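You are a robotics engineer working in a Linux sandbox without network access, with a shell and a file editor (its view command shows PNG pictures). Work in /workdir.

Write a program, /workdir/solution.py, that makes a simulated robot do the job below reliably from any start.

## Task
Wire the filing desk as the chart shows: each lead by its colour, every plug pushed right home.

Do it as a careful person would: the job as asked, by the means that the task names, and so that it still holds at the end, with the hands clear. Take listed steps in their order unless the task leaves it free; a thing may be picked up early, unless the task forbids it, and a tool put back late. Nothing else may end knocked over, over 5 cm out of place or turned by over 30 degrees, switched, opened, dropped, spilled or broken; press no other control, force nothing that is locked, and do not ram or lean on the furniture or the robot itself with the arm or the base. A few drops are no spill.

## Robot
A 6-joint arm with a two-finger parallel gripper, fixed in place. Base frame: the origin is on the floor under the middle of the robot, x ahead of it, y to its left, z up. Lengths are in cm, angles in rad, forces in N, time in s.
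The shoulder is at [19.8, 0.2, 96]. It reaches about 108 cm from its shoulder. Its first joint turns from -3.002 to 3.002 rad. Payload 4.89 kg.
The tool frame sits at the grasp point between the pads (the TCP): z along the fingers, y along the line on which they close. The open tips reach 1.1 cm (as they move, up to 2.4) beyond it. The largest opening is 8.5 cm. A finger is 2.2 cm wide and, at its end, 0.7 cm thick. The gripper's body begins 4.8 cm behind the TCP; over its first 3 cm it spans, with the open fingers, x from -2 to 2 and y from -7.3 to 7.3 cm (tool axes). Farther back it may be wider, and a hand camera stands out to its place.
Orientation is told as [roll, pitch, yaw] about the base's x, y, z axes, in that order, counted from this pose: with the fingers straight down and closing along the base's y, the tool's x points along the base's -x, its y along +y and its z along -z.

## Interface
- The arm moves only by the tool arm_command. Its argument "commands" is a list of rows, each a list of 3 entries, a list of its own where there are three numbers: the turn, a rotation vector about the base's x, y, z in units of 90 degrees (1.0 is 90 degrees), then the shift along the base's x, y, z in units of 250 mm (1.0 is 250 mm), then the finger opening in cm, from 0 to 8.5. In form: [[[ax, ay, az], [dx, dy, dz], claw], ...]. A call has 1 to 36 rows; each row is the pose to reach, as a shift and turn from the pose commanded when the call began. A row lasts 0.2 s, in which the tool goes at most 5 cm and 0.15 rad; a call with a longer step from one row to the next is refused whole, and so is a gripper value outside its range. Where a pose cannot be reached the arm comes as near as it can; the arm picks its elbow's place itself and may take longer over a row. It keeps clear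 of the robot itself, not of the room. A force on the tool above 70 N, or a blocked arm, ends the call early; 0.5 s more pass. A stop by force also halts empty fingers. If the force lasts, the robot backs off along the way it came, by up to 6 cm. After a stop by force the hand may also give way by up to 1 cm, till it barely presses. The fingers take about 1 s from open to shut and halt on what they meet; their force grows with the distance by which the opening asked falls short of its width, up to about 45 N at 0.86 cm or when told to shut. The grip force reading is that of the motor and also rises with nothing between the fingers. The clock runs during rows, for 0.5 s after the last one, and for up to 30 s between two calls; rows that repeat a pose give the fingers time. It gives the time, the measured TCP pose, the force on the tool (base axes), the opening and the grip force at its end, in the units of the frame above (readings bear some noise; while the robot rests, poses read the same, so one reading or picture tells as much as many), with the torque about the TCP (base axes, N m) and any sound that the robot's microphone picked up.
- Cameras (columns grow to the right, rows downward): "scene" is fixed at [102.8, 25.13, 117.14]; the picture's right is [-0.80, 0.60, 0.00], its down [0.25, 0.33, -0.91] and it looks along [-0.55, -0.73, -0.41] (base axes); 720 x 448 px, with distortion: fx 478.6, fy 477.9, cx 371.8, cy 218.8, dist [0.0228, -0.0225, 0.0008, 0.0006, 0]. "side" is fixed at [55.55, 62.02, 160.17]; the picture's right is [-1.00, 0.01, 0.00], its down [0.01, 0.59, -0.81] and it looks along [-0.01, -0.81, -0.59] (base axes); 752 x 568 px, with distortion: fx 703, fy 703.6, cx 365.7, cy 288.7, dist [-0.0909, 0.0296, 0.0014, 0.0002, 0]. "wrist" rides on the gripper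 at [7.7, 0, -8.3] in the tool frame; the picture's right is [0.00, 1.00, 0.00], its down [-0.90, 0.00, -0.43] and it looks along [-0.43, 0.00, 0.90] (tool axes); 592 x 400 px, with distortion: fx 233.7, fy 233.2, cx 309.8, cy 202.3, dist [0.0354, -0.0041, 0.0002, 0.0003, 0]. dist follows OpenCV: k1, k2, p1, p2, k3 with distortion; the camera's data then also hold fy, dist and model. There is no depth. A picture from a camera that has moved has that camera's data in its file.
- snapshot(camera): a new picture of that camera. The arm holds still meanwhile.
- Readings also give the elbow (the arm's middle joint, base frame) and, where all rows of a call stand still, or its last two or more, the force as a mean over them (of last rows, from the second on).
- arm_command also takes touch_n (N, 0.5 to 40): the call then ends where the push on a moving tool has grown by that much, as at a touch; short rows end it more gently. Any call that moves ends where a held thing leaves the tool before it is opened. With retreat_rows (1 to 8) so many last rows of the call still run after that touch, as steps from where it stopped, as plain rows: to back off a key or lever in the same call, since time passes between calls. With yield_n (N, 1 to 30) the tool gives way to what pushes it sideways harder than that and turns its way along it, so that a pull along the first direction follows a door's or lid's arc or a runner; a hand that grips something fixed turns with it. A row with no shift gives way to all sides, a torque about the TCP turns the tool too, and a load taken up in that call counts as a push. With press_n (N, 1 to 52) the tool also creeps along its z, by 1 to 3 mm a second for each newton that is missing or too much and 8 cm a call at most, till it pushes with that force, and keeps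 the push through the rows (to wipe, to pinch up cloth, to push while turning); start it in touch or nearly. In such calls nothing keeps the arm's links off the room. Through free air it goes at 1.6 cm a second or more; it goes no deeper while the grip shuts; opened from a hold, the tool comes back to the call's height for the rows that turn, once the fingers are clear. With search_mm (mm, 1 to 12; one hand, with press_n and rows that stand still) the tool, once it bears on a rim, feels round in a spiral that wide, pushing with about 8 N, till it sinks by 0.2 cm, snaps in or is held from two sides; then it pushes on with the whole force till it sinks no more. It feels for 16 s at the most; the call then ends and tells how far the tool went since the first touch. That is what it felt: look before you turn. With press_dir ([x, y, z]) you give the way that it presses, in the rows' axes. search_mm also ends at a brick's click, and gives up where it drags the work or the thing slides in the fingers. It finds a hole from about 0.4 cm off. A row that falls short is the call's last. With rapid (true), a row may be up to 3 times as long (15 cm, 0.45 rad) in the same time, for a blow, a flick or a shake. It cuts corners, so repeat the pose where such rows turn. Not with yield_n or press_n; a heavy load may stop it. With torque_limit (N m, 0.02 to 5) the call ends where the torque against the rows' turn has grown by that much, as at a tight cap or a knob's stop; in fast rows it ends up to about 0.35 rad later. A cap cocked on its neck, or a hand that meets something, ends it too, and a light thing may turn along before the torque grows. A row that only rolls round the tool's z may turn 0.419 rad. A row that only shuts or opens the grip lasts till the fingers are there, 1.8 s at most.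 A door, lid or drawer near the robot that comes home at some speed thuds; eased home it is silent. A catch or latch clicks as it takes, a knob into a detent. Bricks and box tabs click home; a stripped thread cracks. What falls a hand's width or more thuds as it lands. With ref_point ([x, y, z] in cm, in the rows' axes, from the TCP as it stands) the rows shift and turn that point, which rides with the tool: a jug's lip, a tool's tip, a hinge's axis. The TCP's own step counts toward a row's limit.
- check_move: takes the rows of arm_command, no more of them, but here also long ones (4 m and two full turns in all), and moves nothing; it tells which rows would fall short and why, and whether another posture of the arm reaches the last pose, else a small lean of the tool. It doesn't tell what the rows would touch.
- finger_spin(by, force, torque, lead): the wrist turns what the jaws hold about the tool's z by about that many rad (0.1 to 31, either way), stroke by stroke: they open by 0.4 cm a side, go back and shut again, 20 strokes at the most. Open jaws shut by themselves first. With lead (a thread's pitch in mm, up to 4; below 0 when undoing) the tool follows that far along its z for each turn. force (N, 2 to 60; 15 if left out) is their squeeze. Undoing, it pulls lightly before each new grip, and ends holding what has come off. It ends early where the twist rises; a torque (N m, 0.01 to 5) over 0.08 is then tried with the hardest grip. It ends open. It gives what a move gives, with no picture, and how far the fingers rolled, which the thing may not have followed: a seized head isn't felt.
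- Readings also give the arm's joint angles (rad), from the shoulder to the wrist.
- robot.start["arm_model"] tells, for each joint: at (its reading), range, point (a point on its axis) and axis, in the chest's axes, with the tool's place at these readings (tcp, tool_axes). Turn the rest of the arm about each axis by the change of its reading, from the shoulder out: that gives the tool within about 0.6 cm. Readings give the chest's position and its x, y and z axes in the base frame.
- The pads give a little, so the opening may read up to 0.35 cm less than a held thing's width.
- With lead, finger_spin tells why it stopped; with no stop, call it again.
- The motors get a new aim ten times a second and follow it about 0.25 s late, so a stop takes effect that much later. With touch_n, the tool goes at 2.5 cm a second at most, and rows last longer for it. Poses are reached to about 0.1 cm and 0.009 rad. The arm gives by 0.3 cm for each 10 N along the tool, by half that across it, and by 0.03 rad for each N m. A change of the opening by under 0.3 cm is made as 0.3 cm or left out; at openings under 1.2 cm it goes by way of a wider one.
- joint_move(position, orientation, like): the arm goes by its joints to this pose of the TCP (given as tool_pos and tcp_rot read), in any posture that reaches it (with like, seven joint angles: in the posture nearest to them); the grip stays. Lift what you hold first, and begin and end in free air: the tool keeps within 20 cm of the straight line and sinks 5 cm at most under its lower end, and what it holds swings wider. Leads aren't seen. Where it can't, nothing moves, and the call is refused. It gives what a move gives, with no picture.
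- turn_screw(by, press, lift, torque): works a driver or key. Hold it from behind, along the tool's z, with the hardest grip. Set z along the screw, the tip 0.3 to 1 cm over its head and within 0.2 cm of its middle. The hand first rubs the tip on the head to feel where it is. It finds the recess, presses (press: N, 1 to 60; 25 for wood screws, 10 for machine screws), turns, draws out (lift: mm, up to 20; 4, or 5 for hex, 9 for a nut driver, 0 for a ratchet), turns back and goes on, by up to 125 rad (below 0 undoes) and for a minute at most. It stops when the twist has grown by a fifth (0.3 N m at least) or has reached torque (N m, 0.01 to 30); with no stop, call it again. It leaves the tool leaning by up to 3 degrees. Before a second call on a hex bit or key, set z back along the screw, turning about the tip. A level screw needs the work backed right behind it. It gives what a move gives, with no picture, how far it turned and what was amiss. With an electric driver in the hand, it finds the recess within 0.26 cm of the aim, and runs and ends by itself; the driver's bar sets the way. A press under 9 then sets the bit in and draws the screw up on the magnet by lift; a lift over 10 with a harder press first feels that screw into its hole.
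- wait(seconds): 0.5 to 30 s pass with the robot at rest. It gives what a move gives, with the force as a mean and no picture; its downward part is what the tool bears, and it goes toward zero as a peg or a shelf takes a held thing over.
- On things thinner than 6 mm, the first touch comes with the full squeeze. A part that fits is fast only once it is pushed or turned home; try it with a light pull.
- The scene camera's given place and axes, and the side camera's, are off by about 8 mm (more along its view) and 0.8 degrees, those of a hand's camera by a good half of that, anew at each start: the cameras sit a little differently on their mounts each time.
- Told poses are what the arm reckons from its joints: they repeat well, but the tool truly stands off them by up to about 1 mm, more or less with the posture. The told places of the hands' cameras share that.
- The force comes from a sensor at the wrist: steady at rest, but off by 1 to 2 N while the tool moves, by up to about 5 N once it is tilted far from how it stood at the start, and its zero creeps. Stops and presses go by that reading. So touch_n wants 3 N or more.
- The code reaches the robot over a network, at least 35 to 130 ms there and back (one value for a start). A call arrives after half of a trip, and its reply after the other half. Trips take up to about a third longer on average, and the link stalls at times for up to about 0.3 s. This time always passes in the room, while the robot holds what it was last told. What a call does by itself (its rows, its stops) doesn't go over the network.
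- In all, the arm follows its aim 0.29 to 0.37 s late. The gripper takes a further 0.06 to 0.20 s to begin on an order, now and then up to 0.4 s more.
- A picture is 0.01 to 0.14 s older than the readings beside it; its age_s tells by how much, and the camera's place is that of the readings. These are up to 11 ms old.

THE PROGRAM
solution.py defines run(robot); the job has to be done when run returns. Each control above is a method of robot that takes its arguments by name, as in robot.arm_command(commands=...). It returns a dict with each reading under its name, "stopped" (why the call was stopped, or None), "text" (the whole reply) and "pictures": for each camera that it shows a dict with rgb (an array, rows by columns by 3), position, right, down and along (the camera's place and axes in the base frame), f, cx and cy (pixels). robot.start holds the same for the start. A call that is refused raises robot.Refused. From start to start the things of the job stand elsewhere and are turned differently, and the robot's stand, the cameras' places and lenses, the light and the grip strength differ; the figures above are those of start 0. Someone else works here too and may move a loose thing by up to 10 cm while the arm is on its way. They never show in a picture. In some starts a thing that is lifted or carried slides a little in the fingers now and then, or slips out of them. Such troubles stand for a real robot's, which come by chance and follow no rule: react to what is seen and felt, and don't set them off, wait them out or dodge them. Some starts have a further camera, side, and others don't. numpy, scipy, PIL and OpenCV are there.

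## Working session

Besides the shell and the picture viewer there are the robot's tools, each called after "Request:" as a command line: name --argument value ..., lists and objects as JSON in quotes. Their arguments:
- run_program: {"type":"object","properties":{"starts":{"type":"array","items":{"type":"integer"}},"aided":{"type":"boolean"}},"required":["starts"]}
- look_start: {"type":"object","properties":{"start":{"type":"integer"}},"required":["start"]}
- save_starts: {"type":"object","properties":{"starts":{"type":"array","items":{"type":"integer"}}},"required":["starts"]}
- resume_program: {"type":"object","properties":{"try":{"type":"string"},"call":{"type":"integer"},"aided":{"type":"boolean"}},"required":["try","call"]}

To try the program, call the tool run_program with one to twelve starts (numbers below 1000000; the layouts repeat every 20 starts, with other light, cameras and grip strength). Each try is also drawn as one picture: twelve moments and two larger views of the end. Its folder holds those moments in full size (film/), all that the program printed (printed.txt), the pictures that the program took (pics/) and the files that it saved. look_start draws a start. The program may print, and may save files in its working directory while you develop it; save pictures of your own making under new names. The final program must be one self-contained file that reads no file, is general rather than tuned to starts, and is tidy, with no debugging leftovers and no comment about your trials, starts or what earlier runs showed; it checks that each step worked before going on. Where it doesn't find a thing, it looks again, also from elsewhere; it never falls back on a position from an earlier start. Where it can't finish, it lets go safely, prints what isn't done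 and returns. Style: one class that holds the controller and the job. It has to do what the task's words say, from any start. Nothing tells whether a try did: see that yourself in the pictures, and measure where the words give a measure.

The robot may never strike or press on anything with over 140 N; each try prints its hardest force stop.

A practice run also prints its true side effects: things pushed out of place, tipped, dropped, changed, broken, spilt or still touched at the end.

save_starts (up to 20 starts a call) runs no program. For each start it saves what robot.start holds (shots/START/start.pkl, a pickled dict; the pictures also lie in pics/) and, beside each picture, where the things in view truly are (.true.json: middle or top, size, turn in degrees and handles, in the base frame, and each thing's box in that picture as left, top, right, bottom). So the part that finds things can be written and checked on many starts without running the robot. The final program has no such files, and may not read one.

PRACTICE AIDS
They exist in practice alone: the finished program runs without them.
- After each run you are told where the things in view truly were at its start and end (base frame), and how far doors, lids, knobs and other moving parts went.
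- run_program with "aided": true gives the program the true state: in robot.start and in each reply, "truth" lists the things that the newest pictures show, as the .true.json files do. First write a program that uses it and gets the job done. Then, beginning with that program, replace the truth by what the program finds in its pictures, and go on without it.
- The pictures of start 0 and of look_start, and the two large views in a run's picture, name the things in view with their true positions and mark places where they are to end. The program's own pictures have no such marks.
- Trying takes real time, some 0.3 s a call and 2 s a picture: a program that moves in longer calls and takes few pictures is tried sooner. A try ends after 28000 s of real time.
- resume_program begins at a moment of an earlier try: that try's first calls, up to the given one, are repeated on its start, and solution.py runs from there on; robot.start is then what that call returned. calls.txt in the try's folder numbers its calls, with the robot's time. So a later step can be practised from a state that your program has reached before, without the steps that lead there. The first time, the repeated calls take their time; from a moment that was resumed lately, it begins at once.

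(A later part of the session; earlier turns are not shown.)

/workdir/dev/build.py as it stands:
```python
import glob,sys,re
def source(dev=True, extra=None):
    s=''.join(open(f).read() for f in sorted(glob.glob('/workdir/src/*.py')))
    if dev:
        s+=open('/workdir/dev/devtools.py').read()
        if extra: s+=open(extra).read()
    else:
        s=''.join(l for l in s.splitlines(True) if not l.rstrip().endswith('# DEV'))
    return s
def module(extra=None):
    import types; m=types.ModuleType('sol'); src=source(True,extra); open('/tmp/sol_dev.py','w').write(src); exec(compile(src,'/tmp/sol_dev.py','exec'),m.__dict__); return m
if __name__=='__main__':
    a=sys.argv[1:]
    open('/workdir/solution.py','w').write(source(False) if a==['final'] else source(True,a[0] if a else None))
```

```bash
cd /workdir && ls src && sed -n 60,265p solution.py
```

```text
00_head.py
10_camera.py
20_motion.py
30_row.py
40_plugs.py
50_find.py
60_hands.py
70_job.py

HOVER_Z = 13.5  # at this height of the tool the fingers clear the devices
CARRY_Z = 5.5  # at this height a held plug clears the plugs that are home
CAMERA_BEHIND = 7.7
FINGER_REACH = 2.41
GRIP_TILT = 0.12
SNAG_N = 7.0  # a move among the leads ends where it meets this force
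SOCKET_HALF = {"usb": (0.64, 0.265), "net": (0.63, 0.44), "barrel": (0.31, 0.31)}

FINGERS_DOWN = np.diag([-1.0, 1.0, -1.0])
UP = np.array([0.0, 0.0, 1.0])
INWARD = np.array([0.0, 1.0, 0.0])

# purpose: "plug in" or "move" by the plug's body, or "pull" by its cable along a path
Grip = namedtuple("Grip", "cost purpose tips heading opening path", defaults=[None])


class GiveUp(Exception):
    """The job cannot go on."""


class DeskWirer:
    """The controller and the job."""

    # ---------------------------------------------------------------- cameras

    def view(self, picture, on_wrist=True):
        """A picture with its camera's pose in the row frame, the mount's error taken out."""
        axes = np.array([picture["right"], picture["down"], picture["along"]], float).T
        place = np.array(picture["position"], float)
        if on_wrist:
            place = place + axes @ self.mount[:3]
            axes = axes @ Rotation.from_rotvec(self.mount[3:]).as_matrix()
        return {
            "rgb": picture["rgb"],
            "place": self.row_axes.T @ (place - self.row_origin),
            "axes": self.row_axes.T @ axes,
            "focal": np.array([picture["f"], picture.get("fy", picture["f"])], float),
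            "centre": np.array([picture["cx"], picture["cy"]], float),
            "dist": np.array(picture.get("dist", np.zeros(5)), float),
        }

    @staticmethod
    def project(view, points):
        """Pixels of points; far outside the picture for points that the lens cannot see."""
        local = (np.asarray(points, float) - view["place"]) @ view["axes"]
        depth = np.maximum(local[..., 2], 1e-3)
        x, y = local[..., 0] / depth, local[..., 1] / depth
        k1, k2, p1, p2, k3 = view["dist"]
        r2 = np.minimum(x * x + y * y, 4.0)
        radial = 1 + r2 * (k1 + r2 * (k2 + r2 * k3))
        bent = np.stack([x * radial + 2 * p1 * x * y + p2 * (r2 + 2 * x * x),
                         y * radial + p1 * (r2 + 2 * y * y) + 2 * p2 * x * y], -1)
        return np.clip(bent * view["focal"] + view["centre"], -5000, 5000)

    @staticmethod
    def rays(view, pixels):
        flat = (np.asarray(pixels, float).reshape(-1, 1, 2) - view["centre"]) / view["focal"]
        flat = cv2.undistortPoints(flat, np.eye(3), view["dist"])[:, 0]
        return np.c_[flat, np.ones(len(flat))] @ view["axes"].T

    @staticmethod
    def sample(image, pixels, border=cv2.BORDER_CONSTANT):
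        """The image's values at pixels (an array of rows by columns by 2)."""
        return cv2.remap(image, pixels.astype(np.float32), None, cv2.INTER_LINEAR, borderMode=border)

    @staticmethod
    def in_picture(view, pixels, margin=1):
        rows, columns = view["rgb"].shape[:2]
        return ((pixels >= margin) & (pixels <= np.array([columns, rows]) - 1 - margin)).all(-1)

    @staticmethod
    def box_corners(low, high):
        return np.array([[x, y, z] for x in (low[0], high[0]) for y in (low[1], high[1])
                         for z in (low[2], high[2])], float)

    # ----------------------------------------------------------------- motion

    def connect(self, robot):
        self.robot = robot
        self.reply = robot.start
        self.opening = 8.5
        self.sounds = ""
        self.mount = np.zeros(6)
        self.set_row(np.zeros(4))
        self.aim = self.base_pose()

    def base_pose(self):
        turn = Rotation.from_euler("xyz", self.reply["tcp_rot"]).as_matrix()
        return np.array(self.reply["tool_pos"], float), turn @ FINGERS_DOWN

    def pose(self, aimed=False):
        """The tool's place and axes in the row frame, as measured or as last commanded."""
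        place, axes = self.aim if aimed else self.base_pose()
        return self.row_axes.T @ (place - self.row_origin), self.row_axes.T @ axes

    def force(self):
        return self.row_axes.T @ np.array(self.reply.get("mean force", self.reply["contact_force"]), float)

    @staticmethod
    def hand(heading=0.0, tilt=0.0, roll=0.0):
        """Tool axes: facing the sockets at heading 0, the fingers leaning forward by tilt."""
        return Rotation.from_euler("ZYX", [np.pi / 2 + heading, -tilt, roll]).as_matrix() @ FINGERS_DOWN

    def rows_through(self, waypoints, step, turn_step):
        """Poses in the base frame, one for each row, along straight lines through the waypoints."""
        poses = []
        place, axes = self.aim
        for to_place, to_axes in waypoints:
            to_place = self.row_origin + self.row_axes @ np.asarray(to_place, float)
            to_axes = axes if to_axes is None else self.row_axes @ to_axes
            turn = Rotation.from_matrix(to_axes @ axes.T).as_rotvec()
            count = int(np.ceil(max(np.linalg.norm(to_place - place) / step, np.linalg.norm(turn) / turn_step, 1e-3)))
            poses += [(place + share * (to_place - place), Rotation.from_rotvec(share * turn).as_matrix() @ axes)
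                      for share in np.arange(1, count + 1) / count]
            place, axes = to_place, to_axes
        return poses

    def as_rows(self, poses):
        place, axes = self.aim
        return [[(Rotation.from_matrix(a @ axes.T).as_rotvec() / (np.pi / 2)).tolist(),
                 ((p - place) / 25).tolist(), float(self.opening)] for p, a in poses]

    def in_reach(self, waypoints):
        rows = self.as_rows(self.rows_through(waypoints, 12.0, 0.4))
        return "fall short" not in self.robot.check_move(commands=rows)["text"]

    def follow(self, waypoints, opening=None, step=4.5, turn_step=0.14, hold=0, **options):
        """Moves through (place, axes) waypoints; tells whether it got there without a stop."""
        self.opening = self.opening if opening is None else opening
        poses = self.rows_through(waypoints, step, turn_step)
        poses += poses[-1:] * hold
        for first in range(0, len(poses), 36):
            part = poses[first:first + 36]
            rows = self.as_rows(part)
            self.reply = self.robot.arm_command(commands=rows, **options)
            self.sounds += str(self.reply.get("heard") or "")
            self.aim = place, axes = part[-1]
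            reached, turned = self.base_pose()
            off = np.linalg.norm(reached - place)
            free = np.linalg.norm(self.force()) < 3
            if self.reply["stopped"] or off > 0.5 + 0.04 * np.linalg.norm(self.force()):
                self.aim = reached, turned
                return False
            if free:
                share = 1.0 if off > 0.2 else 0.5
                turn = Rotation.from_matrix(turned @ axes.T).as_rotvec()
                self.aim = place + share * (reached - place), Rotation.from_rotvec(share * turn).as_matrix() @ axes
        return True

    def move(self, place, axes=None, **options):
        return self.follow([(place, axes)], **options)

    def shift(self, by, **options):
        return self.move(self.pose(aimed=True)[0] + by, **options)

    def set_opening(self, opening):
        self.shift(0.0, opening=opening)

    def bear(self, direction, force, limit):
        """Edges along a direction till the tool pushes that hard or gets to the limit; tells whether it does push."""
        for _ in range(14):
            missing, left = force + self.force() @ direction, limit - self.pose()[0] @ direction
            if missing < 1.0 or left < 0.03:
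                break
            if not self.shift(direction * np.clip(min(0.04 * missing, left + 0.15), 0.12, 0.35), step=0.2):
                break
        return force + self.force() @ direction < 1.0

    def relax(self):
        """Takes the push off whatever the tool bears on."""
        self.move(self.pose()[0])

    def give_way(self, otherwise):
        """A level step towards where a cable pulls the hand, or the given one if none does."""
        pull = self.force() * (1, 1, 0)
        return 2 * pull / np.linalg.norm(pull) if np.linalg.norm(pull) > 2 else otherwise

    def rise(self):
        """Lifts the empty hand till it clears the devices, slipping out of a cable that it has caught."""
        for attempt in range(8):
            place = self.pose(aimed=True)[0]
            if place[2] > HOVER_Z - 0.3 or self.move((*place[:2], HOVER_Z), touch_n=max(SNAG_N, 3.5 * attempt)):
                return
            way_out = self.give_way(-2 * self.facing(2.4 * attempt)[1]) - UP
            self.shift(way_out, opening=min(self.opening + 1.0, 4.0), touch_n=SNAG_N)
        raise GiveUp("the hand is caught")

    def snapshot(self, camera="wrist"):
        picture = self.robot.snapshot(camera=camera)["pictures"][camera]
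        return picture

    # ------------------------------------------------------- the row of devices

    def set_row(self, pose):
        """pose: the row frame's origin in the base frame, and its turn about the vertical."""
        self.row_pose = np.array(pose, float)
        self.row_origin = self.row_pose[:3]
        self.row_axes = Rotation.from_euler("z", pose[3]).as_matrix()

    @staticmethod
    def colour_blobs(rgb, hues):
        """Middles of the largest patches of a strong colour within these hues (degrees)."""
        hsv = cv2.cvtColor(cv2.GaussianBlur(rgb, (0, 0), 1.0), cv2.COLOR_RGB2HSV)
        hue = hsv[..., 0] * 2.0
        mask = (hue >= hues[0]) & (hue <= hues[1]) & (hsv[..., 1] > 100) & (hsv[..., 2] > 40)
```

```bash
cd /workdir && sed -n 770,1193p solution.py
```

```text
                                   (0, 0), 0.1 / plan["step"]) for plan in plans]
        bends, climbs = np.array(list(product((-0.6, *np.linspace(-0.3, 0.3, 7), 0.6), (-0.18, 0, 0.18)))).T
        paths = self.plug_points(pose, [(0, -self.plug_size(colour)[2] / 2 - BOOT[0], 0)])[None]
        headings, scores, support = pose[3:4], np.zeros(1), np.ones((1, 1))
        for _ in range(6 * len(plans)):
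            turned = headings[:, None] + bends
            ends = paths[:, -1:] + np.stack([0.5 * np.sin(turned), -0.5 * np.cos(turned), 0 * turned + climbs], -1)
            ends[..., 2] = np.maximum(ends[..., 2], CABLE_RADIUS)
            found = sum(self.read(plan, image, ends) for plan, image in zip(plans, images))
            found /= np.maximum(sum(self.read(plan, plan["seen"], ends) for plan in plans), 2)
            totals = scores[:, None] + found - 0.4 * abs(bends) - 0.1 * abs(climbs) - 0.02 * ends[..., 2]
            i, j = np.unravel_index(np.argsort(-totals, axis=None)[:200], totals.shape)
            paths, support = np.concatenate([paths[i], ends[i, j][:, None]], 1), np.c_[support[i], found[i, j]]
            headings, scores = turned[i, j], totals[i, j]
        lost = np.flatnonzero(np.r_[np.maximum(support[0, 1:], support[0, :-1]), 0] < 0.4)[0]
        return paths[0, :max(lost, 1)]

    def clutter(self, colour, pose, cable, plans):
        """Points, 0.2 cm apart, that things other than this plug and its cable fill."""
        low, high = cable[:, :2].min(0) - 7, cable[:, :2].max(0) + 7
        points = np.mgrid[low[0]:high[0]:0.2, low[1]:high[1]:0.2, 0.2:4.9:0.2].reshape(3, -1).T
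        views = []
        for plan in plans:
            body, boot, metal = self.outline_images(plan, colour, pose)
            course = self.on_plan(plan, cable).round().astype(np.int32)
            line = cv2.polylines(np.ones(body.shape, np.uint8), [course], False, 0)
            outside = np.min([body, boot, metal, ndimage.distance_transform_edt(line) * plan["step"] - 0.25], axis=0)
            blocked = np.max([*plan["maps"].values(), outside < 0.1, 1 - plan["seen"]], axis=0)
            points = points[self.read(plan, 1 - blocked, points) < 0.5]
            foreign = {"white": (outside if colour == "black" else metal) > 0.25, "black": metal > 0.25}
            foreign[colour] = outside > 0.3
            views.append([found * foreign.get(name, 1) for name, found in plan["maps"].items()])
        sightings = sum(np.array([self.read(plan, found, points) > 0.5 for found in maps], int)
                        for plan, maps in zip(plans, views))
        return points[sightings.max(0) >= 2]

    # ------------------------------------------------------------ handling a plug

    def tool_at(self, tips, heading, tilt=GRIP_TILT):
        """The tool's pose that has the middle of the fingertips here."""
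        axes = self.hand(heading, tilt)
        return tips - FINGER_REACH * axes[:, 2], axes

    @staticmethod
    def facing(heading):
        """Level unit vectors to the right of a heading and along it."""
        return np.array([[np.cos(heading), np.sin(heading), 0], [-np.sin(heading), np.cos(heading), 0]])

    def hand_is_clear(self, grip):
        """Whether the hand stays off the board, the devices and the plugs that are home."""
        half = grip.opening / 2
        outline = np.array([(1.1, half + 0.7, 2.4), (0.9, half + 1.35, 1.7), (1.4, half + 1.4, -1.6),
                            (1.3, half + 2.7, -2.6), (1.95, half + 1.5, -3.2), (1.1, half / 2 + 4.0, -4.9),
                            (1.95, half / 2 + 2.2, -5.5), (1.1, 6.7, -7.2)])
        spread = list(product((-1, 0, 1), np.linspace(-1, 1, 9), (1,)))
        camera = self.box_corners((6, -2.5, -7), (10, 2.5, -7))
        local = np.r_[(outline[:, None] * spread).reshape(-1, 3), camera]
        place, axes = self.tool_at(grip.tips, grip.heading)
        x, y, z = (place + local @ axes.T).T
        blocks = [BOARD] + [(left - 0.8, right + 0.8, 0.0, top) for left, right, _, top, _ in DEVICES.values()]
        for socket in self.seated:
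            middle, half = SOCKETS[socket][0], PLUGS[SOCKETS[socket][1]][0] / 2
            blocks += [(middle - half, middle + half, -2.6, 4.5), (middle - 0.3, middle + 0.3, -4.0, 4.2)]
        return not any(((x > left - 0.15) & (x < right + 0.15) & (y > front - 0.15) & (z < top + 0.2)).any()
                       for left, right, front, top in blocks)

    def body_grips(self, colour, pose, clutter):
        """The ways to take a plug by its body, each with the cost of its roundabout."""
        width, height = self.plug_size(colour)[:2]
        across, along = self.facing(pose[3]) @ (clutter - pose[:3]).T
        beneath = (abs(across) < width / 2 + 0.7) & (abs(along) < 2.2) & (clutter[:, 2] < pose[2])
        propped = pose[2] > height / 2 + (0.2 if beneath.sum() > 10 else 0.8)
        leverage = np.interp(-pose[4], (0.05, 0.25), (0.6, 1.2))  # a plug on its nose is levelled from its rear
        for back, left, right in product((0.6, 0.9, 1.2, 1.5, 0.1, -0.5, -1.1), (0.6, 0.3), (0.6, 0.3)):
            direct = back > 0.5 and not propped
            tips = self.plug_points(np.r_[pose[:5], 0], ((right - left) / 2, -back, 0))
            raised = max(tips[2] - height / 2, 0.0)
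            tips[2] = 0.38 + max(raised - (0.1 if direct else 0.9), 0.0)
            cost = 0.05 * abs(back - leverage) + 0.08 * (1.2 - left - right) + (0.0 if direct else 0.2)
            yield Grip(cost, "plug in" if direct else "move", tips, pose[3], width + left + right)

    def cable_grips(self, pose, cable, clutter):
        """The ways to draw a plug to a clearer place by its cable, each with the cost of its roundabout."""
        for i, side in product(range(1, len(cable) - 1), (0, -1, 1)):
            away = (cable[min(i + 2, len(cable) - 1)] - cable[max(i - 2, 0)]) * (1, 1, 0)
            away /= np.linalg.norm(away)
            heading = (np.arctan2(-away[0], away[1]) + np.pi / 2) % np.pi - np.pi / 2
            tips = np.r_[cable[i, :2], max(cable[i, 2] - 1.0, 0.16)]
            onward = (away - 1.5 * INWARD) / np.linalg.norm(away - 1.5 * INWARD) * np.clip(pose[1] + 14, 3.0, 7.5)
            if side:
                onward = np.array([5.0 * side, np.clip(-13 - pose[1], -2, 4), 0])
            path = np.cumsum([2.5 * away * [1, away[1] < 0, 0], onward], axis=0)
            path[:, 1] = np.maximum(path[:, 1], min(DESK[2] + 1.0 - tips[1], 0))
            end = (pose[:3] + path[1])[:2]
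            crowd = np.count_nonzero(np.linalg.norm(clutter[:, :2] - end, axis=1) < 2.2)
            drawn = np.linalg.norm((tips + path[1] - cable[0])[:2]) - 0.5 * i
            astray = np.linalg.norm(end - np.clip(end, (-5, -17), (77, -10))) + max(5 - drawn, 0)
            cost = 0.35 + 0.01 * i + 0.1 * cable[i, 2] + 0.05 * abs(side) + 0.04 * astray + min(crowd / 2000, 0.2)
            yield Grip(cost, "pull", tips, heading, 1.6, path)

    def disturbance(self, grip, clutter):
        """The cost of what else a grip comes down on, takes between the fingers or runs into."""
        across, along = self.facing(grip.heading) @ (clutter - grip.tips).T
        above = clutter[:, 2] - grip.tips[2]
        beside = abs(across) - grip.opening / 2
        met = (above > (0.0 if grip.purpose == "pull" else 0.3)) & (abs(along + GRIP_TILT * above) < 1.25)
        brushed = beside < np.interp(above, (0.6, 0.8, 3.8, 4.8), (0.75, 1.4, 1.4, 2.7))
        volume = (met * np.where(beside < 0.6, 1.0, 0.2 * brushed)).sum() * 0.2 ** 3
        if grip.purpose != "pull":
            return 1.5 * volume
        way = grip.tips + np.r_[np.linspace(0, grip.path[0], 3), np.linspace(*grip.path, 8)[1:]]
        struck = (np.linalg.norm(clutter[above > 0.7, None, :2] - way[:, :2], axis=-1) < 1.1).sum(0) > 10
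        return 1.5 * volume + 0.5 * np.maximum.accumulate(struck).mean()

    def choose_grip(self, colour, pose, cable, clutter, body_cost):
        """The grip that costs least, or None if the hand cannot get at the plug."""
        grips = [grip._replace(cost=grip.cost + body_cost) for grip in self.body_grips(colour, pose, clutter)]
        grips += self.cable_grips(pose, cable, clutter)
        grips = [grip._replace(cost=grip.cost + self.disturbance(grip, clutter)
                               + 0.2 * self.misses_near(colour, grip.tips, 0.8))
                 for grip in grips if np.isfinite(grip.cost) and self.hand_is_clear(grip)]
        return min(grips, key=lambda grip: grip.cost, default=None)

    def holds(self, colour):
        return -0.16 < self.reply["grip_width"] - self.plug_size(colour)[0] < 0.11

    def reach_down(self, tips, heading, opening, tilt=GRIP_TILT):
        """Lowers the open fingers to a place; tells whether they got there."""
        place, axes = self.tool_at(tips, heading, tilt)
        self.follow([((*place[:2], HOVER_Z), axes), ((*place[:2], max(place[2] + 2.0, 8.0)), None)], opening=opening)
        self.move(place, axes, step=0.5, touch_n=5)
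        return np.linalg.norm(self.pose()[0] - place) < 0.45

    def let_go(self, opening):
        """Opens the fingers where they are and lifts them away."""
        self.set_opening(opening)
        self.rise()

    def pick(self, colour, pose, grip):
        """Takes a plug, levelling it on the desk in a light grip, and lifts it; tells whether it is held."""
        width, height = self.plug_size(colour)[:2]
        if not self.reach_down(grip.tips, grip.heading, grip.opening):
            return False
        self.set_opening(width - 0.15)
        middle = pose[:3].copy()
        if grip.purpose == "plug in" and self.reply["grasp_force"] > 5:
            self.bear(-UP, np.interp(-pose[4], (0.05, 0.15), (13.0, 21.0)), 0.05 - FINGER_REACH)
            self.relax()
            middle[2] = height / 2
        self.set_opening(0.0)
        if not self.holds(colour):
            return False
        place, axes = self.pose()
        self.held = axes.T @ (middle - place) * [1, 0, 1]
        behind = place - 1.5 * self.facing(grip.heading)[1]
        lifting = [(place + 0.6 * UP, None), (behind + 2 * UP, None), (behind + max(CARRY_Z - middle[2], 3) * UP, None)]
        return self.follow(lifting, step=0.5, touch_n=SNAG_N + 3) and self.holds(colour)

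    def pull_out(self, grip):
        """Draws a plug out from under other things by its cable; tells whether the cable came along."""
        if not self.reach_down(grip.tips, grip.heading, grip.opening):
            return False
        self.set_opening(0.0)
        if not 0.1 < self.reply["grip_width"] < 0.8:
            return False
        place = self.pose()[0] + 0.7 * UP
        first, last = place + grip.path
        turned = self.hand(0.4 * grip.heading, GRIP_TILT)
        waypoints = [(place, None), (first, None), (last, turned), (last - 0.5 * UP, None)]
        if self.follow(waypoints, step=0.5, touch_n=SNAG_N):
            return True
        self.shift(self.give_way(0.0), touch_n=SNAG_N)
        return False

    def carrying(self, middle):
        """The tool's pose that holds the plug level, facing the sockets, with its middle here."""
        axes = self.hand(0.0, GRIP_TILT)
        return np.asarray(middle, float) - axes @ self.held, axes

    def held_middle(self):
        place, axes = self.pose()
        return place + axes @ self.held

    def carry(self, colour, x, y):
        """Brings the held plug over a place, facing the sockets; tells whether it got there."""
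        now = self.held_middle()
        lifted = np.array([now[0], min(now[1], -5.0), CARRY_Z])
        lane = np.clip(now[1], -14.0, -8.0) if abs(now[0] - x) > 3 else min(lifted[1], y)
        turned = now[0] + np.clip(x - now[0], -6.0, 6.0), min(lane, lifted[1] + 3), CARRY_Z
        waypoints = [(self.pose()[0] + lifted - now, None), self.carrying(turned),
                     self.carrying((x, max(lane, -8.0), CARRY_Z)), self.carrying((x, y, CARRY_Z))]
        return self.follow(waypoints, step=1.0, touch_n=SNAG_N) and self.holds(colour)

    def insert(self, colour, socket):
        """Pushes the held plug into a socket; tells how it went: "home", "part way" or "missed"."""
        _, _, length, tip = self.plug_size(colour)
        touching = -length / 2 - tip
        if not self.carry(colour, SOCKETS[socket][0], touching - 1.0):
            return "missed"
        for dx, dz in ((0, 0), (0, -0.17), (0, 0.17), (0.17, 0), (-0.17, 0)):
            x, z = SOCKETS[socket][0] + dx, SOCKET_Z + dz
            if not (self.move(*self.carrying((x, touching - 0.7, z)), step=0.5, touch_n=SNAG_N) and self.holds(colour)):
                break
            earlier = len(self.sounds)
            self.move(*self.carrying((x, touching - 0.1, z)), step=0.3)
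            deepest = self.carrying((x, HOME_Y + 0.4, z))[0][1]
            self.bear(INWARD, 4.0, deepest)
            met = self.held_middle()[1]
            self.bear(INWARD, 17.0, deepest)
            home = False
            if self.held_middle()[1] > min(met + 0.16, touching + 0.6):
                for force in (25.0, 33.0, 41.0, 48.0):
                    snapped = "snap" in self.sounds[earlier:]
                    home = self.bear(INWARD, force, deepest) and snapped
                    if snapped:
                        break
            if home or self.held_middle()[1] > touching + 0.65:
                self.relax()
                return "home" if home else "part way"
            self.move(*self.carrying((x, touching - 0.7, z)), step=0.5)
        return "missed"

    def shove_home(self, colour, socket):
        """Pushes a plug that sticks in its socket from behind; tells whether it is home."""
        width, _, length, _ = self.plug_size(colour)
        rear = HOME_Y - length / 2 - 1.1
        home = False
        if self.reach_down(np.array([SOCKETS[socket][0], rear - 1.2, SOCKET_Z - 0.6]), 0.0, width + 0.6, 0.0):
            self.set_opening(0.85)
            for force in (15.0, 32.0, 42.0, 52.0):
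                firm = self.bear(INWARD, force, rear + 0.4)
                home = firm and force > 30 and self.pose()[0][1] > rear - 0.1
                if home or not firm:
                    break
            self.move(self.pose()[0] - 0.3 * INWARD)
        self.let_go(width + 0.6)
        return home

    def lay_down(self, colour, near):
        """Lays the held plug on a bare piece of the desk; returns its rough pose, or None if it cannot."""
        lookout = self.carrying((near, -6.0, 9.0))
        if not (self.carry(colour, near, -8.0) and self.move(*lookout, hold=1, touch_n=SNAG_N)):
            return None
        plan = self.plan(self.snapshot(), (near - 14, -21), (near + 14, 0), 0.1)
        taken = np.max([found for name, found in plan["maps"].items() if name != colour] + [1 - plan["seen"]], axis=0)
        own = cv2.morphologyEx(plan["maps"][colour], cv2.MORPH_OPEN, np.ones((9, 9), np.uint8))
        room = ndimage.distance_transform_edt(np.maximum(taken, own) < 0.6) * plan["step"]
        spots = np.array([(x, y, 0.0) for x in np.arange(near - 8, near + 8.1, 0.5) for y in np.arange(-16, -5.4, 0.5)])
        body = np.array([(0, 1.5, 0), (0, 0, 0), (0, -1.0, 0), (0, -2.5, 0)])
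        clear = np.minimum(self.read(plan, room, spots[:, None] + body) + [0.8, 0, 0, 0.8], 2.6).min(1)
        merit = clear - 0.04 * abs(spots[:, 0] - near) - 0.02 * abs(spots[:, 1] + 8)
        for anchor in (SOCKETS[socket][0] for socket in CHART[colour] if socket in self.seated):
            slack = max(abs(near - anchor) + 3, 18.0)
            merit -= 0.3 * np.maximum(np.hypot(spots[:, 0] - anchor, spots[:, 1]) - slack, 0)
        x, y, _ = spots[np.argmax(merit - [0.3 * self.misses_near(colour, spot, 2.5) for spot in spots])]
        height = self.plug_size(colour)[1] / 2
        if not self.follow([self.carrying((x, y, z)) for z in (CARRY_Z, height + 1.5)], step=1.0, touch_n=SNAG_N):
            return None
        self.move(*self.carrying((x, y, height)), step=0.3, touch_n=4)
        self.let_go(self.plug_size(colour)[0] + 1.2)
        return np.array([x, y, height, 0, 0, 0])

    def release(self, opening):
        """Lowers whatever is in the fingers to the desk where it is, and lets go of it."""
        place = self.pose()[0]
        if self.reply["grip_width"] > 0.1 and self.reply["grasp_force"] > 5 and place[2] > 4.5:
            place[1] = min(place[1], -6.0)
            self.follow([(place, None), ((*place[:2], 3.3), None)], step=0.5, touch_n=5)
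        self.let_go(max(self.opening, opening))

    # -------------------------------------------------------------------- the job

    def hindrance(self, colour, other):
        """How much wiring one lead gets in the way of a loose plug of another."""
        left, right = (SOCKETS[socket][0] for socket in CHART[colour])
        share = np.linspace(0, 1, 40)
        course = np.c_[left + (right - left) * (share - 0.1 * np.sin(2 * np.pi * share)),
                       -1 - 11 * np.sin(np.pi * share) ** 0.8]
        lying = [self.plug_points(pose, (0, along, 0))[:2] for pose in self.loose[colour] for along in (2, -14)]

        def within(outline):
            hull = cv2.convexHull(np.array(outline, np.float32))
            return np.clip(1 + cv2.pointPolygonTest(hull, (float(other[0]), float(other[1])), True) / 2, 0, 1)

        beneath = np.interp(np.linalg.norm(course - other[:2], axis=1).min(), (2, 4.5), (1, 0))
        dragged = 0.7 * within(lying + list(course)) + 1.5 * within(lying) if lying else 0
        return beneath * np.interp(other[1], (-14, -4), (1.5, 3.5)) + 0.7 * within(course) + dragged

    def next_lead(self, colours):
        """The lead to begin with, so that the wired leads cover as few loose plugs as can be."""
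        cost = {(a, b): sum(self.hindrance(a, pose) for pose in self.loose[b]) for a, b in permutations(colours, 2)}
        order = min(permutations(colours), key=lambda order: sum(
            cost[a, b] for i, a in enumerate(order) for b in order[i + 1:]))
        return order[0]

    def next_plug(self, colour):
        """The loose plug to take and its socket: the one that goes ahead of the other, unless that keeps failing."""
        sockets, poses = self.open_sockets(colour), self.loose[colour]
        if len(sockets) == 1 or len(poses) == 1:
            return poses[0], min(sockets, key=lambda socket: abs(SOCKETS[socket][0] - poses[0][0]))
        poses = sorted(poses, key=lambda pose: self.plug_points(pose, (0, -3, 0))[0])
        rightward = sum(SOCKETS[socket][0] - pose[0] for socket, pose in zip(sockets, poses)) > 0
        first = (rightward + self.goes[colour] // 3) % 2
        return poses[first], sockets[first]

    def study(self, colour, rough):
        """Looks closely at a plug, and along its cable if it is hard to get at: (pose, grip) or None."""
        plans = self.examine(rough)
        likeness, pose = self.recognise(colour, rough, plans)
        if pose is None or any(np.linalg.norm(pose[:3] - self.home(socket)) < 1.2 for socket in CHART[colour]):
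            return None
        body_cost = np.inf if likeness < 0.3 else 1.0 * (colour in self.snagged)
        self.snagged.discard(colour)
        while True:
            cable = self.trace_cable(colour, pose, plans)
            clutter = self.clutter(colour, pose, cable, plans)
            grip = self.choose_grip(colour, pose, cable, clutter, body_cost)
            good = grip and grip.cost < 0.4 + len(plans) / 15
            if good or len(cable) < 6 * (len(plans) - 1) or len(plans) > 6:
                return grip and (pose, grip)
            plans += self.examine(cable[-1])

    def work_on(self, colour, rough, socket):
        """One go at a plug; returns where it was laid down to be taken afresh, or None."""
        found = self.study(colour, rough)
        if found is None:
            self.misses[colour].append(rough)
            return None
        pose, grip = found
        if grip.purpose == "pull":
            if not self.pull_out(grip):
                self.misses[colour].append(grip.tips)
            self.let_go(grip.opening)
            return None
        laid = None
        if self.pick(colour, pose, grip):
            outcome = self.insert(colour, socket) if grip.purpose == "plug in" else None
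            if outcome in ("home", "part way"):
                self.let_go(self.plug_size(colour)[0] + 1.0)
                if outcome == "home" or self.shove_home(colour, socket):
                    self.seated.add(socket)
                else:
                    self.review()
                return None
            laid = self.lay_down(colour, SOCKETS[socket][0]) if self.holds(colour) else None
        self.misses[colour].append(grip.tips)
        if laid is None:
            if self.holds(colour):
                self.snagged.add(colour)
            self.release(self.plug_size(colour)[0] + 1.0)
        return laid

    def wire_lead(self, colour):
        """Works on a lead till both of its plugs are home or a few goes are used up."""
        for _ in range(5):
            if not self.loose[colour]:
                return
            pose, socket = self.next_plug(colour)
            self.goes[colour] += 1
            others = [other[0] for other in self.loose[colour] if other is not pose]
            near = pose[0]
            for _ in range(3):
                near, pose = pose[0], self.work_on(colour, pose, socket)
                if pose is None:
                    break
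            if not self.open_sockets(colour):
                return
            if socket in self.seated and others:
                near = np.clip(others[0], SOCKETS[socket][0] - 20, SOCKETS[socket][0] + 20)
            self.survey([colour], near)

    def review(self):
        """Looks at every socket, and pushes on each plug that does not clearly show as home."""
        self.sounds = ""
        colours = {socket: colour for colour, sockets in CHART.items() for socket in sockets}
        stations = np.arange(3.0, 72.0, 13.5)
        doubtful = []
        for x in stations if self.pose()[0][0] < 38 else stations[::-1]:
            plan = self.plan(self.look_down(x, -6.0), (x - 14, -14), (x + 14, 2), 0.08)
            for socket, (place, _) in SOCKETS.items():
                if stations[abs(stations - place).argmin()] != x:
                    continue
                home = np.r_[self.home(socket), 0, 0, 0]
                likeness, pose = self.fit_plug([plan], colours[socket], home, level=True)
                aside, deep, _, skew = (pose - home)[:4]
                there = likeness > 0.3 and abs(aside) < 0.4 and deep < 0.4 and abs(skew) < 0.25
                if not (there and -0.1 < deep < 0.15 and abs(skew) < 0.07) if socket in self.seated else there:
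                    doubtful.append(socket)
        for socket in doubtful:
            self.seated.discard(socket)
            if self.shove_home(colours[socket], socket):
                self.seated.add(socket)

    def wire_desk(self):
        rounds = Counter()
        while colours := [colour for colour in CHART if self.open_sockets(colour) and rounds[colour] < 4]:
            fewest = min(rounds[colour] for colour in colours)
            self.survey(colours)
            colour = self.next_lead([colour for colour in colours if rounds[colour] == fewest])
            rounds[colour] += 1
            self.wire_lead(colour)
            if "pop" in self.sounds or self.open_sockets(colour) or len(colours) == 1:
                self.review()

    def run(self, robot):
        self.connect(robot)
        self.seated, self.snagged, self.unseen, self.goes = set(), set(), Counter(), Counter()
        self.loose, self.misses = defaultdict(list), defaultdict(list)
        try:
            self.locate_row()
            try:
                self.wire_desk()
            finally:
                self.release(2.7)
                self.move((38.0, -12.0, 25.0), self.hand())
        except (GiveUp, robot.Refused) as reason:
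            print("stopped:", reason)
        for colour in CHART:
            for socket in self.open_sockets(colour):
                print(f"not done: the {colour} lead is not home in {socket}")


def run(robot):
    DeskWirer().run(robot)
```

```bash
cd /workdir && sed -n 470,770p solution.py
```

```text
        """The desk between two corners, unwarped to a level plane, with each lead's colour picked out."""
        view = self.view(picture)
        x, y = np.meshgrid(np.arange(low[0], high[0], step), np.arange(low[1], high[1], step))
        pixels = self.project(view, np.stack([x, y, np.full_like(x, PLAN_Z)], -1))
        rgb = self.sample(cv2.GaussianBlur(view["rgb"].astype(np.float32), (0, 0), 0.5), pixels, cv2.BORDER_REPLICATE)
        short_of_fingers = pixels[..., 1] < view["centre"][1] + 0.11 * view["focal"][1]
        plan = {"place": view["place"], "low": np.array(low, float), "step": step}

        def covered(corner, opposite):
            outline = cv2.convexHull(self.on_plan(plan, self.box_corners(corner, opposite)).round().astype(np.int32))
            return cv2.fillConvexPoly(np.zeros(x.shape, np.uint8), outline, 1) > 0

        seen = self.in_picture(view, pixels) & short_of_fingers
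        seen &= ~covered((BOARD[0] - 0.1, BOARD[2] - 0.1, 0), (BOARD[1] + 0.1, 11, BOARD[3]))
        for left, right, depth, top, _ in DEVICES.values():
            seen &= ~covered((left, 0, 0), (right, depth, top))
        desk = seen & covered((DESK[0] + 0.3, DESK[2] + 0.3, 0), (DESK[1] - 0.3, 11, 0))
        plan["seen"] = seen.astype(np.float32)
        plan["maps"] = self.lead_maps(rgb, seen, desk, step)
        return plan

    @staticmethod
    def lead_maps(rgb, seen, desk, step):
        """For each lead, how much each place looks like it (0 to 1)."""
        def ramp(values, zero, one):
            return np.clip((values - zero) / (one - zero), 0, 1)

        def glare(levels):
            return -np.log(1 - levels / 262)

        if desk.sum() < 100:
            return {colour: np.zeros(desk.shape, np.float32) for colour in CHART}
        grey, lit = np.percentile(rgb[desk], (50, 90), axis=0) + 1
        hue, saturation, value = cv2.split(cv2.cvtColor((rgb / grey).astype(np.float32), cv2.COLOR_RGB2HSV))
        chroma = saturation * value
        maps = {}
        for colour, (first, last) in HUES.items():
            off = abs((hue - (first + last) / 2 + 180) % 360 - 180) - (last - first) / 2
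            maps[colour] = ramp(off, 2, -2) * ramp(chroma / (value + 0.25), 0.11, 0.32) * seen
        plain = (1 - np.max(list(maps.values()), axis=0)) * desk
        light = rgb.mean(-1) + 1

        def without(mask):
            mask = ndimage.binary_dilation(mask, iterations=round(0.2 / step))
            return light[tuple(ndimage.distance_transform_edt(mask, return_distances=False, return_indices=True))]

        def crispness(image):
            return image / cv2.GaussianBlur(image, (0, 0), 0.3 / step)

        ground = cv2.medianBlur(without(plain < 0.8).astype(np.uint8), 2 * int(2.6 / step) + 1) + 1.0
        tint = np.minimum(chroma, np.ptp(rgb / lit, axis=-1))
        bright = (plain * ramp(glare(light) / glare(ground), 1.08, 1.36)
                  * ramp(glare(light) / glare(grey.mean()), 0.7, 1.0) * ramp(tint, 0.22, 0.12))
        edges = cv2.GaussianBlur(crispness(glare(without((plain < 0.8) | (light < 0.5 * ground)))), (0, 0), 0.1 / step)
        pale = bright > 0.5
        sharp = ndimage.binary_dilation((edges > 1.09) & pale, iterations=round(1.0 / step), mask=pale)
        maps["white"] = bright * ndimage.binary_dilation(sharp, iterations=2)
        things = np.maximum(maps["white"], desk - plain)
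        shade = 1 - np.minimum(1.4 * cv2.GaussianBlur(things, (0, 0), 0.5 / step), 0.45)
        dark = crispness(without((plain < 0.8) | (maps["white"] > 0.2))) ** 0.7 * light / (ground * shade)
        maps["black"] = plain * ramp(dark, 0.66, 0.42) * ramp(light / grey.mean(), 0.8, 0.6)
        return {colour: found.astype(np.float32) for colour, found in maps.items()}

    @staticmethod
    def on_plan(plan, points):
        """Where a plan shows points, in its columns and rows."""
        points = np.asarray(points, float)
        place = plan["place"]
        stretch = (place[2] - PLAN_Z) / np.maximum(place[2] - points[..., 2:], 1.0)
        return (place[:2] + (points[..., :2] - place[:2]) * stretch - plan["low"]) / plan["step"]

    def read(self, plan, image, points):
        """The values of one of a plan's images at points in space."""
        pixels = self.on_plan(plan, points)
        values = ndimage.map_coordinates(image, pixels.reshape(-1, 2).T[::-1], order=1)
        return values.reshape(pixels.shape[:-1])

    @staticmethod
    def plug_size(colour):
        return PLUGS[SOCKETS[CHART[colour][0]][1]]

    @staticmethod
    def plug_points(pose, local):
        """Points given across, along and up a plug; pose: its body's middle, heading, pitch and roll."""
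        return pose[:3] + np.asarray(local, float) @ Rotation.from_euler("ZXY", pose[3:6]).as_matrix().T

    def spot_plugs(self, plan, colour):
        """Rough poses of this colour's plugs in a plan, taken to lie flat: (likeness, pose), best first."""
        width, height, length, _ = self.plug_size(colour)
        found = plan["maps"][colour]
        solid = cv2.blur(found, (int(0.9 / plan["step"]) | 1,) * 2)
        solid = cv2.GaussianBlur(solid, (0, 0), 0.3 / plan["step"])
        highest = ndimage.maximum_filter(solid, int(1.1 / plan["step"]))
        labels, count = ndimage.label((solid > 0.45) & (solid == highest))
        peaks = ndimage.center_of_mass(labels > 0, labels, range(1, count + 1))
        w, l = width / 2, length / 2
        parts = (([(a, b) for a in (0.15 - w, w - 0.15) for b in np.linspace(0.15 - l, l - 0.15, 6)], 1.0),
                 ([(0, -l - b) for b in (0.3, 0.7, 1.2, 1.6, 2.0)], 0.35),
                 ([(a, b) for a in (-w - 0.5, w + 0.5) for b in np.linspace(-l, l, 5)], -0.6),
                 ([(a, -l - b) for a in (-0.7, 0.7) for b in (0.6, 1.0, 1.4)], -0.4),
                 ([(a, l + b) for a in (-w, 0, w) for b in (0.5, 1.5, 2.0)], -0.4))
        flat = np.concatenate([points for points, _ in parts]) @ [1, 1j]
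        weights = np.concatenate([np.full(len(points), weight / len(points)) for points, weight in parts]) / 1.35
        shifts = (np.arange(-0.9, 1.0, 0.18)[:, None] + 1j * np.arange(-0.9, 1.0, 0.18)).ravel()
        headings = np.arange(-np.pi, np.pi, np.pi / 24)
        spots = []
        for row, column in sorted(peaks, key=lambda p: -solid[int(p[0]), int(p[1])])[:6]:
            middle = (plan["low"] + plan["step"] * np.array([column, row])) @ [1, 1j] + shifts
            places = middle[:, None, None] + np.exp(1j * headings)[:, None] * flat
            points = np.stack([places.real, places.imag, np.full(places.shape, PLAN_Z)], -1)
            scores = self.read(plan, found, points) @ weights
            i, j = np.unravel_index(scores.argmax(), scores.shape)
            spots.append((scores[i, j], np.array([middle[i].real, middle[i].imag, height / 2, headings[j], 0, 0])))
        return self.distinct(spots, 1.1)

    @staticmethod
    def distinct(spots, apart):
        """The (likeness, pose) pairs that have no better one near them, best first."""
        kept = []
        for spot in sorted(spots, key=lambda spot: -spot[0]):
            if all(np.linalg.norm(spot[1][:2] - other[1][:2]) > apart for other in kept):
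                kept.append(spot)
        return kept

    def plug_outline(self, plan, colour, pose, places):
        """For places on a plan, how far outside the plug's body, its boot and its tip each lies (cm)."""
        width, height, length, tip = self.plug_size(colour)

        def outside_box(low, high):
            corners = self.on_plan(plan, self.plug_points(pose, self.box_corners(low, high)))
            hull = corners[cv2.convexHull(corners.astype(np.float32), returnPoints=False)[:, 0]]
            sides = np.roll(hull, -1, axis=0) - hull
            normals = sides[:, ::-1] * [1, -1] / (np.linalg.norm(sides, axis=1, keepdims=True) + 1e-9)
            return (places @ normals.T - (hull * normals).sum(1)).max(1) * plan["step"]

        half = np.array([width, length, height]) / 2
        ends = self.on_plan(plan, self.plug_points(pose, [(0, -half[1], 0), (0, -half[1] - BOOT[0], 0)]))
        along = (places - ends[0]) @ (ends[1] - ends[0]) / (np.sum((ends[1] - ends[0]) ** 2) + 1e-9)
        along = np.clip(along, 0, 1.8)
        boot = np.linalg.norm(places - ends[0] - along[:, None] * (ends[1] - ends[0]), axis=1) * plan["step"]
        boot -= np.interp(along, (0, 1, 1.1), (BOOT[1], BOOT[2], CABLE_RADIUS))
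        metal = outside_box((0.25 - half[0], half[1], -0.3), (half[0] - 0.25, half[1] + tip, 0.3))
        low = 0.05 - half
        if colour == "white":
            low[2] = half[2] / 2  # its shaded sides are as grey as the desk
        return outside_box(low, half - 0.05) - 0.05, boot, metal

    def outline_images(self, plan, colour, pose):
        """A plug's outline, worked out for every place on a plan."""
        rows, columns = plan["seen"].shape
        places = np.stack(np.meshgrid(np.arange(columns), np.arange(rows)), -1).reshape(-1, 2)
        return np.reshape(self.plug_outline(plan, colour, pose, places), (3, rows, columns))

    def fit_plug(self, plans, colour, pose, level=False):
        """Fits a plug's outline to the plans, trusting the clearer ones more: (likeness, pose)."""
        half = np.array(self.plug_size(colour))[[0, 2, 1]] / 2
        corners = self.box_corners(-half, half)
        rest = np.r_[pose, 0.0]
        slack = np.array([9, 9, 0.01, 9, 0.01, 0.01, 0.08] if level else [9, 9, 1.0, 9, 0.25, 0.2, 0.08])
        values, trust = rest, np.ones(len(plans))

        def errors_in_plans(values):
            for plan, (places, found, weights) in zip(plans, patches):
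                body, boot, _ = self.plug_outline(plan, colour, values[:6], places)
                yield (0.5 - 0.5 * np.tanh((np.minimum(body, boot) - values[6]) / softness) - found) * weights

        def misfit(values):
            sunk = min(self.plug_points(values, corners)[:, 2].min(), 0)
            return np.concatenate([(values - rest) / slack, [sunk / 0.02],
                                   *(errors * share for errors, share in zip(errors_in_plans(values), trust))])

        for softness in (0.25, 0.1):
            patches = [self.plug_patch(plan, colour, values[:6], 0.3 + 2 * softness) for plan in plans]
            values = self.descend(misfit, values)
            spread = np.array([np.sqrt((np.sum(errors ** 2) + 10) / (np.sum(weights ** 2) + 20))
                               for errors, (_, _, weights) in zip(errors_in_plans(values), patches)])
            trust = (spread.min() / spread) ** 2
        return float(1 - 2 * np.sort(spread)[:2].mean()), values[:6]

    @staticmethod
    def descend(misfit, values):
        """A few damped Gauss-Newton steps towards the values with the least misfit."""
        errors = misfit(values)
        for _ in range(8):
            slopes = np.array([misfit(values + nudge) - errors for nudge in 0.005 * np.eye(len(values))]) / 0.005
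            step = np.linalg.solve(slopes @ slopes.T + 10 * np.eye(len(values)), -slopes @ errors)
            for share in (1, 0.4, 0.1):
                trial = misfit(values + share * step)
                if trial @ trial < errors @ errors:
                    values, errors = values + share * step, trial
                    break
            if abs(share * step).max() < 0.01:
                break
        return values

    def plug_patch(self, plan, colour, pose, margin):
        """The places round a plug that tell about its outline, what they show, and their weights."""
        offsets = np.arange(-3.6, 3.7, 0.12) / plan["step"]
        places = self.on_plan(plan, pose[:3]) + np.stack(np.meshgrid(offsets, offsets), -1).reshape(-1, 2)
        body, boot, metal = self.plug_outline(plan, colour, pose, places)
        keep = (body < margin) | (boot < margin)
        keep &= np.linalg.norm(places - self.on_plan(plan, pose[:3]), axis=1) * plan["step"] < 2.9
        if colour not in HUES:
            keep &= (metal > 0.15) | (body < 0)
        places = places[keep]
        others = np.max([found for name, found in plan["maps"].items() if name != colour and name in HUES], axis=0)
        found, seen, others = (ndimage.map_coordinates(image, places.T[::-1], order=1)
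                               for image in (plan["maps"][colour], plan["seen"], others))
        shiny = (colour == "black") * (body[keep] < -0.1) * (1 - found)
        return places, found, (seen > 0.99) * (1 - 0.7 * others) * (1 - 0.5 * shiny)


    # ---------------------------------------------------------- finding the plugs

    def open_sockets(self, colour):
        return [socket for socket in CHART[colour] if socket not in self.seated]

    @staticmethod
    def home(socket):
        """Where the middle of a plug is once it is home."""
        return np.array([SOCKETS[socket][0], HOME_Y, SOCKET_Z])

    def is_loose(self, colour, pose, plan):
        """Whether a plug spotted in a plan is something other than one that is home."""
        homes = [self.home(socket) for socket in CHART[colour] if socket in self.seated]
        return all(np.linalg.norm(self.on_plan(plan, home) - self.on_plan(plan, pose[:3])) * plan["step"] > 1.6
                   for home in homes)

    def misses_near(self, colour, place, radius):
        """How often taking hold of a lead has failed about here."""
        return sum(np.linalg.norm(place[:2] - miss[:2]) < radius for miss in self.misses[colour])

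    def look_down(self, x, y, z=HOVER_Z):
        """A wrist picture with the camera over (x, y), as far as the room and the arm allow."""
        self.rise()
        place = np.array([np.clip(x, -12.0, 77.0), min(y + CAMERA_BEHIND, 1.5), z])
        for _ in range(4):
            if np.hypot(*(self.row_origin + self.row_axes @ place)[:2]) < 85 or self.in_reach([(place, self.hand())]):
                break
            place[1] -= 1.5
        self.move(place, self.hand(), hold=1)
        return self.snapshot()

    def survey(self, colours, near=None):
        """Looks along the desk till it has seen the loose plugs of these leads; notes their poses."""
        aside, y, z = ((0, -17, 21), (9, -12, 17), (-5, -19, 16), (4, -9, 24))[max(self.unseen[c] for c in colours) % 4]
        stations = list(np.arange(-1.0, 77.0, 19.0) + aside) + [-10.0] * (aside > 5)
        near = self.pose()[0][0] if near is None else near
        if len(colours) == 1:
            stations = [near + aside] + sorted(stations, key=lambda x: abs(x - near))
        else:
            known = np.array([pose[0] for colour in colours for pose in self.loose[colour]] or stations)
            stations.sort(key=lambda x: (min(abs(x - known)) > 11, x if near < 38 else -x))
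        spots = {colour: [] for colour in colours}
        for x in stations:
            plan = self.plan(self.look_down(x, y, z), (x - 17, DESK[2] - 3), (x + 17, 2), 0.1)
            for colour in colours:
                rough = [spot for spot in self.spot_plugs(plan, colour)
                         if spot[0] > 0.45 and abs(spot[1][0] - x) < 14.5 and self.is_loose(colour, spot[1], plan)]
                spots[colour] += [(score - 0.08 * self.misses_near(colour, pose, 1.5), pose) for score, pose in rough]
                spots[colour] = self.distinct(spots[colour], 1.8)[:len(self.open_sockets(colour))]
            if all(sum(score > 0.72 for score, _ in spots[c]) == len(self.open_sockets(c)) for c in colours):
                break
        for colour in colours:
            self.loose[colour] = [pose for _, pose in spots[colour]]
            self.unseen[colour] += sum(score > 0.62 for score, _ in spots[colour]) < len(self.open_sockets(colour))

    def examine(self, rough):
        """Plans of the desk round a place, seen from three sides."""
        side = 8 if self.pose()[0][0] > rough[0] else -8
        middle = np.clip(rough[0], -6.0, 71.0)
        pictures = [self.look_down(x, rough[1] + dy) for x, dy in
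                    ((middle + side, -6.0), (middle - side, -6.0), (rough[0], 1.0))]
        return [self.plan(picture, rough[:2] - (12, 12), rough[:2] + (12, 9), 0.08) for picture in pictures]

    def recognise(self, colour, rough, plans):
        """The plug that the plans show near a rough pose: (likeness, pose), the pose None if there is none."""
        def apart(spot, pose):
            return np.linalg.norm(spot[1][:2] - pose[:2])

        seen = [[spot for spot in self.spot_plugs(plan, colour)
                 if spot[0] > 0.45 and apart(spot, rough) < 3.5 and self.is_loose(colour, spot[1], plan)]
                for plan in plans]
        if not any(seen):
            return 0.0, None
        best = max(sum(seen, []), key=lambda spot: spot[0] - 0.1 * apart(spot, rough))[1]
        start, own, masked = best.copy(), [], []
        for plan, spots in zip(plans, seen):
            spots.sort(key=lambda spot: apart(spot, best))
            own += [spot[1][:2] for spot in spots[:1] if apart(spot, best) < 1.2]
            twins = [pose for score, pose in spots[1:len(self.open_sockets(colour))] if score > 0.65]
            beside = [self.outline_images(plan, colour, twin)[:2].min(0) < 0.15 for twin in twins]
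            masked.append({**plan, "seen": plan["seen"] * ~np.any(beside, axis=0)})
        start[:2] = np.mean(own, axis=0)
        likeness, pose = self.fit_plug(masked, colour, start)
        return likeness, pose if likeness > 0.3 else start

    def trace_cable(self, colour, pose, plans):
        """Points half a centimetre apart along a plug's cable, from its boot on, as far as it is seen."""
        images = [cv2.GaussianBlur(np.maximum(plan["maps"][colour], 0.55 * np.max(list(plan["maps"].values()), axis=0)),
                                   (0, 0), 0.1 / plan["step"]) for plan in plans]
```

```bash
cd /workdir
python3 dev/build.py && grep -n "DEV" src/60_hands.py src/70_job.py | head -50; cat dev/lg.py
```

```text
src/60_hands.py:25:        blocks = [BOARD] + [(left - 0.8, right + 0.8, 0.0, top) for left, right, _, top, _ in DEVICES.values()]
src/60_hands.py:87:        self.note("grips", {p: round(min([g.cost for g in grips if g.purpose == p] + [9]), 2) for p in ("plug in", "move", "pull")}, len(cable))  # DEV
src/60_hands.py:109:            self.note("WARN descent stopped", self.pose()[0].round(2), self.force().round(1))  # DEV
src/60_hands.py:113:        before = self.pose()[0][2], self.reply["grip_width"], self.reply["grasp_force"]  # DEV
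src/60_hands.py:116:            pressed = self.pose()[0][2], self.force()[2]  # DEV
src/60_hands.py:119:            self.note("pressed", np.round(before, 2), np.round(pressed, 2), self.pose()[0][2].round(2), self.force()[2].round(1))  # DEV
src/60_hands.py:121:        self.note("gripped", colour, self.reply["grip_width"], grip.purpose, round(grip.cost, 2), grip.tips.round(2), grip.opening)  # DEV
src/60_hands.py:135:        self.note("pinched", self.reply["grip_width"], round(grip.cost, 2), grip.tips.round(2), round(grip.heading, 2))  # DEV
src/60_hands.py:181:            first = (self.held_middle() - (x, touching, z)).round(2), self.force().round(1)  # DEV
src/60_hands.py:183:            second = (self.held_middle() - (x, touching, z)).round(2), self.force().round(1)  # DEV
src/60_hands.py:191:            self.note("push", colour, socket, dx, dz, *first, *second, (self.held_middle()[1] - HOME_Y).round(2), self.force().round(1), home)  # DEV
src/60_hands.py:210:            self.note("shove", colour, socket, round(self.pose()[0][1] - rear, 2), self.force().round(1), self.reply["grip_width"], home)  # DEV
src/60_hands.py:220:        self.tag = ("bare", colour)  # DEV
src/60_hands.py:234:        self.note("lay down", colour, x, y, clear.max().round(1))  # DEV
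src/70_job.py:25:        self.note("order", order, [round(sum(cost[a, b] for b in order[i + 1:]), 1) for i, a in enumerate(order)])  # DEV
src/70_job.py:40:        self.tag = ("close", colour, rough, set(self.seated))  # DEV
src/70_job.py:54:            self.tag = ("far", colour, cable[-1], set(self.seated))  # DEV
src/70_job.py:82:            self.note("WARN released", self.pose()[0].round(1), self.reply["grip_width"], self.reply["stopped"])  # DEV
src/70_job.py:101:            self.note("PLUG", colour, socket, socket in self.seated)  # DEV
src/70_job.py:115:            self.tag = ("review", set(self.seated))  # DEV
src/70_job.py:124:                self.note("review", socket, round(likeness, 2), (pose - home)[[0, 1, 3]].round(2))  # DEV
import sys,re
# compact story of a run: only plugs that did not go in at the first go are expanded
for d in sys.argv[1:]:
    print('==',d); buf=[]; good=[]
    def flush():
        global good,buf
        if good: print('  ok:',' '.join(good)); good=[]
        if buf: print('\n'.join(buf))
        buf=[]
    for l in open(f'/workdir/runs/{d}/log.txt'):
        l=re.sub(r'np.float64\(([^)]*)\)',r'\1',l.rstrip()); l=re.sub(r' +',' ',l).replace('[ ','[').replace('array','').replace("'",""); end=l.split()[0]
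        if ' mv ' in l:
            if 'passed its limit' in l or ' pop' in l or 'thud' in l or 'left the' in l or 'blocked' in l: buf.append(re.sub(r'err.*F','F',l)[:130]+'!')
            continue
        if 'survey' in l or 'rough' in l or 'calibration' in l or 'order' in l or 'pressed' in l or 'grips' in l: continue
        if 'review' in l:
            m=re.search(r'(\S+) \[(.*)\]',l); v=list(map(float,m.group(2).split()))
            if float(m.group(1))>0.4 and abs(v[1])<0.22 and abs(v[0])<.3: continue
            if float(m.group(1))<0.2 and 'ALL' not in d: l=l+' (none)'
        if ' close ' in l: l=l[:l.index(']')+1]
        if ' push ' in l: l=re.sub(r'push (\w+) [a-zA-Z ]+',r'push ',l)
        buf.append(l[:140])
        if 'PLUG' in l:
            if 'True' in l and sum('close' in b for b in buf)==1 and sum('push' in b for b in buf)==1 and len(buf)==4: good.append(l.split()[3]); buf=[]
            else: flush()
    flush(); print('end',end)
```

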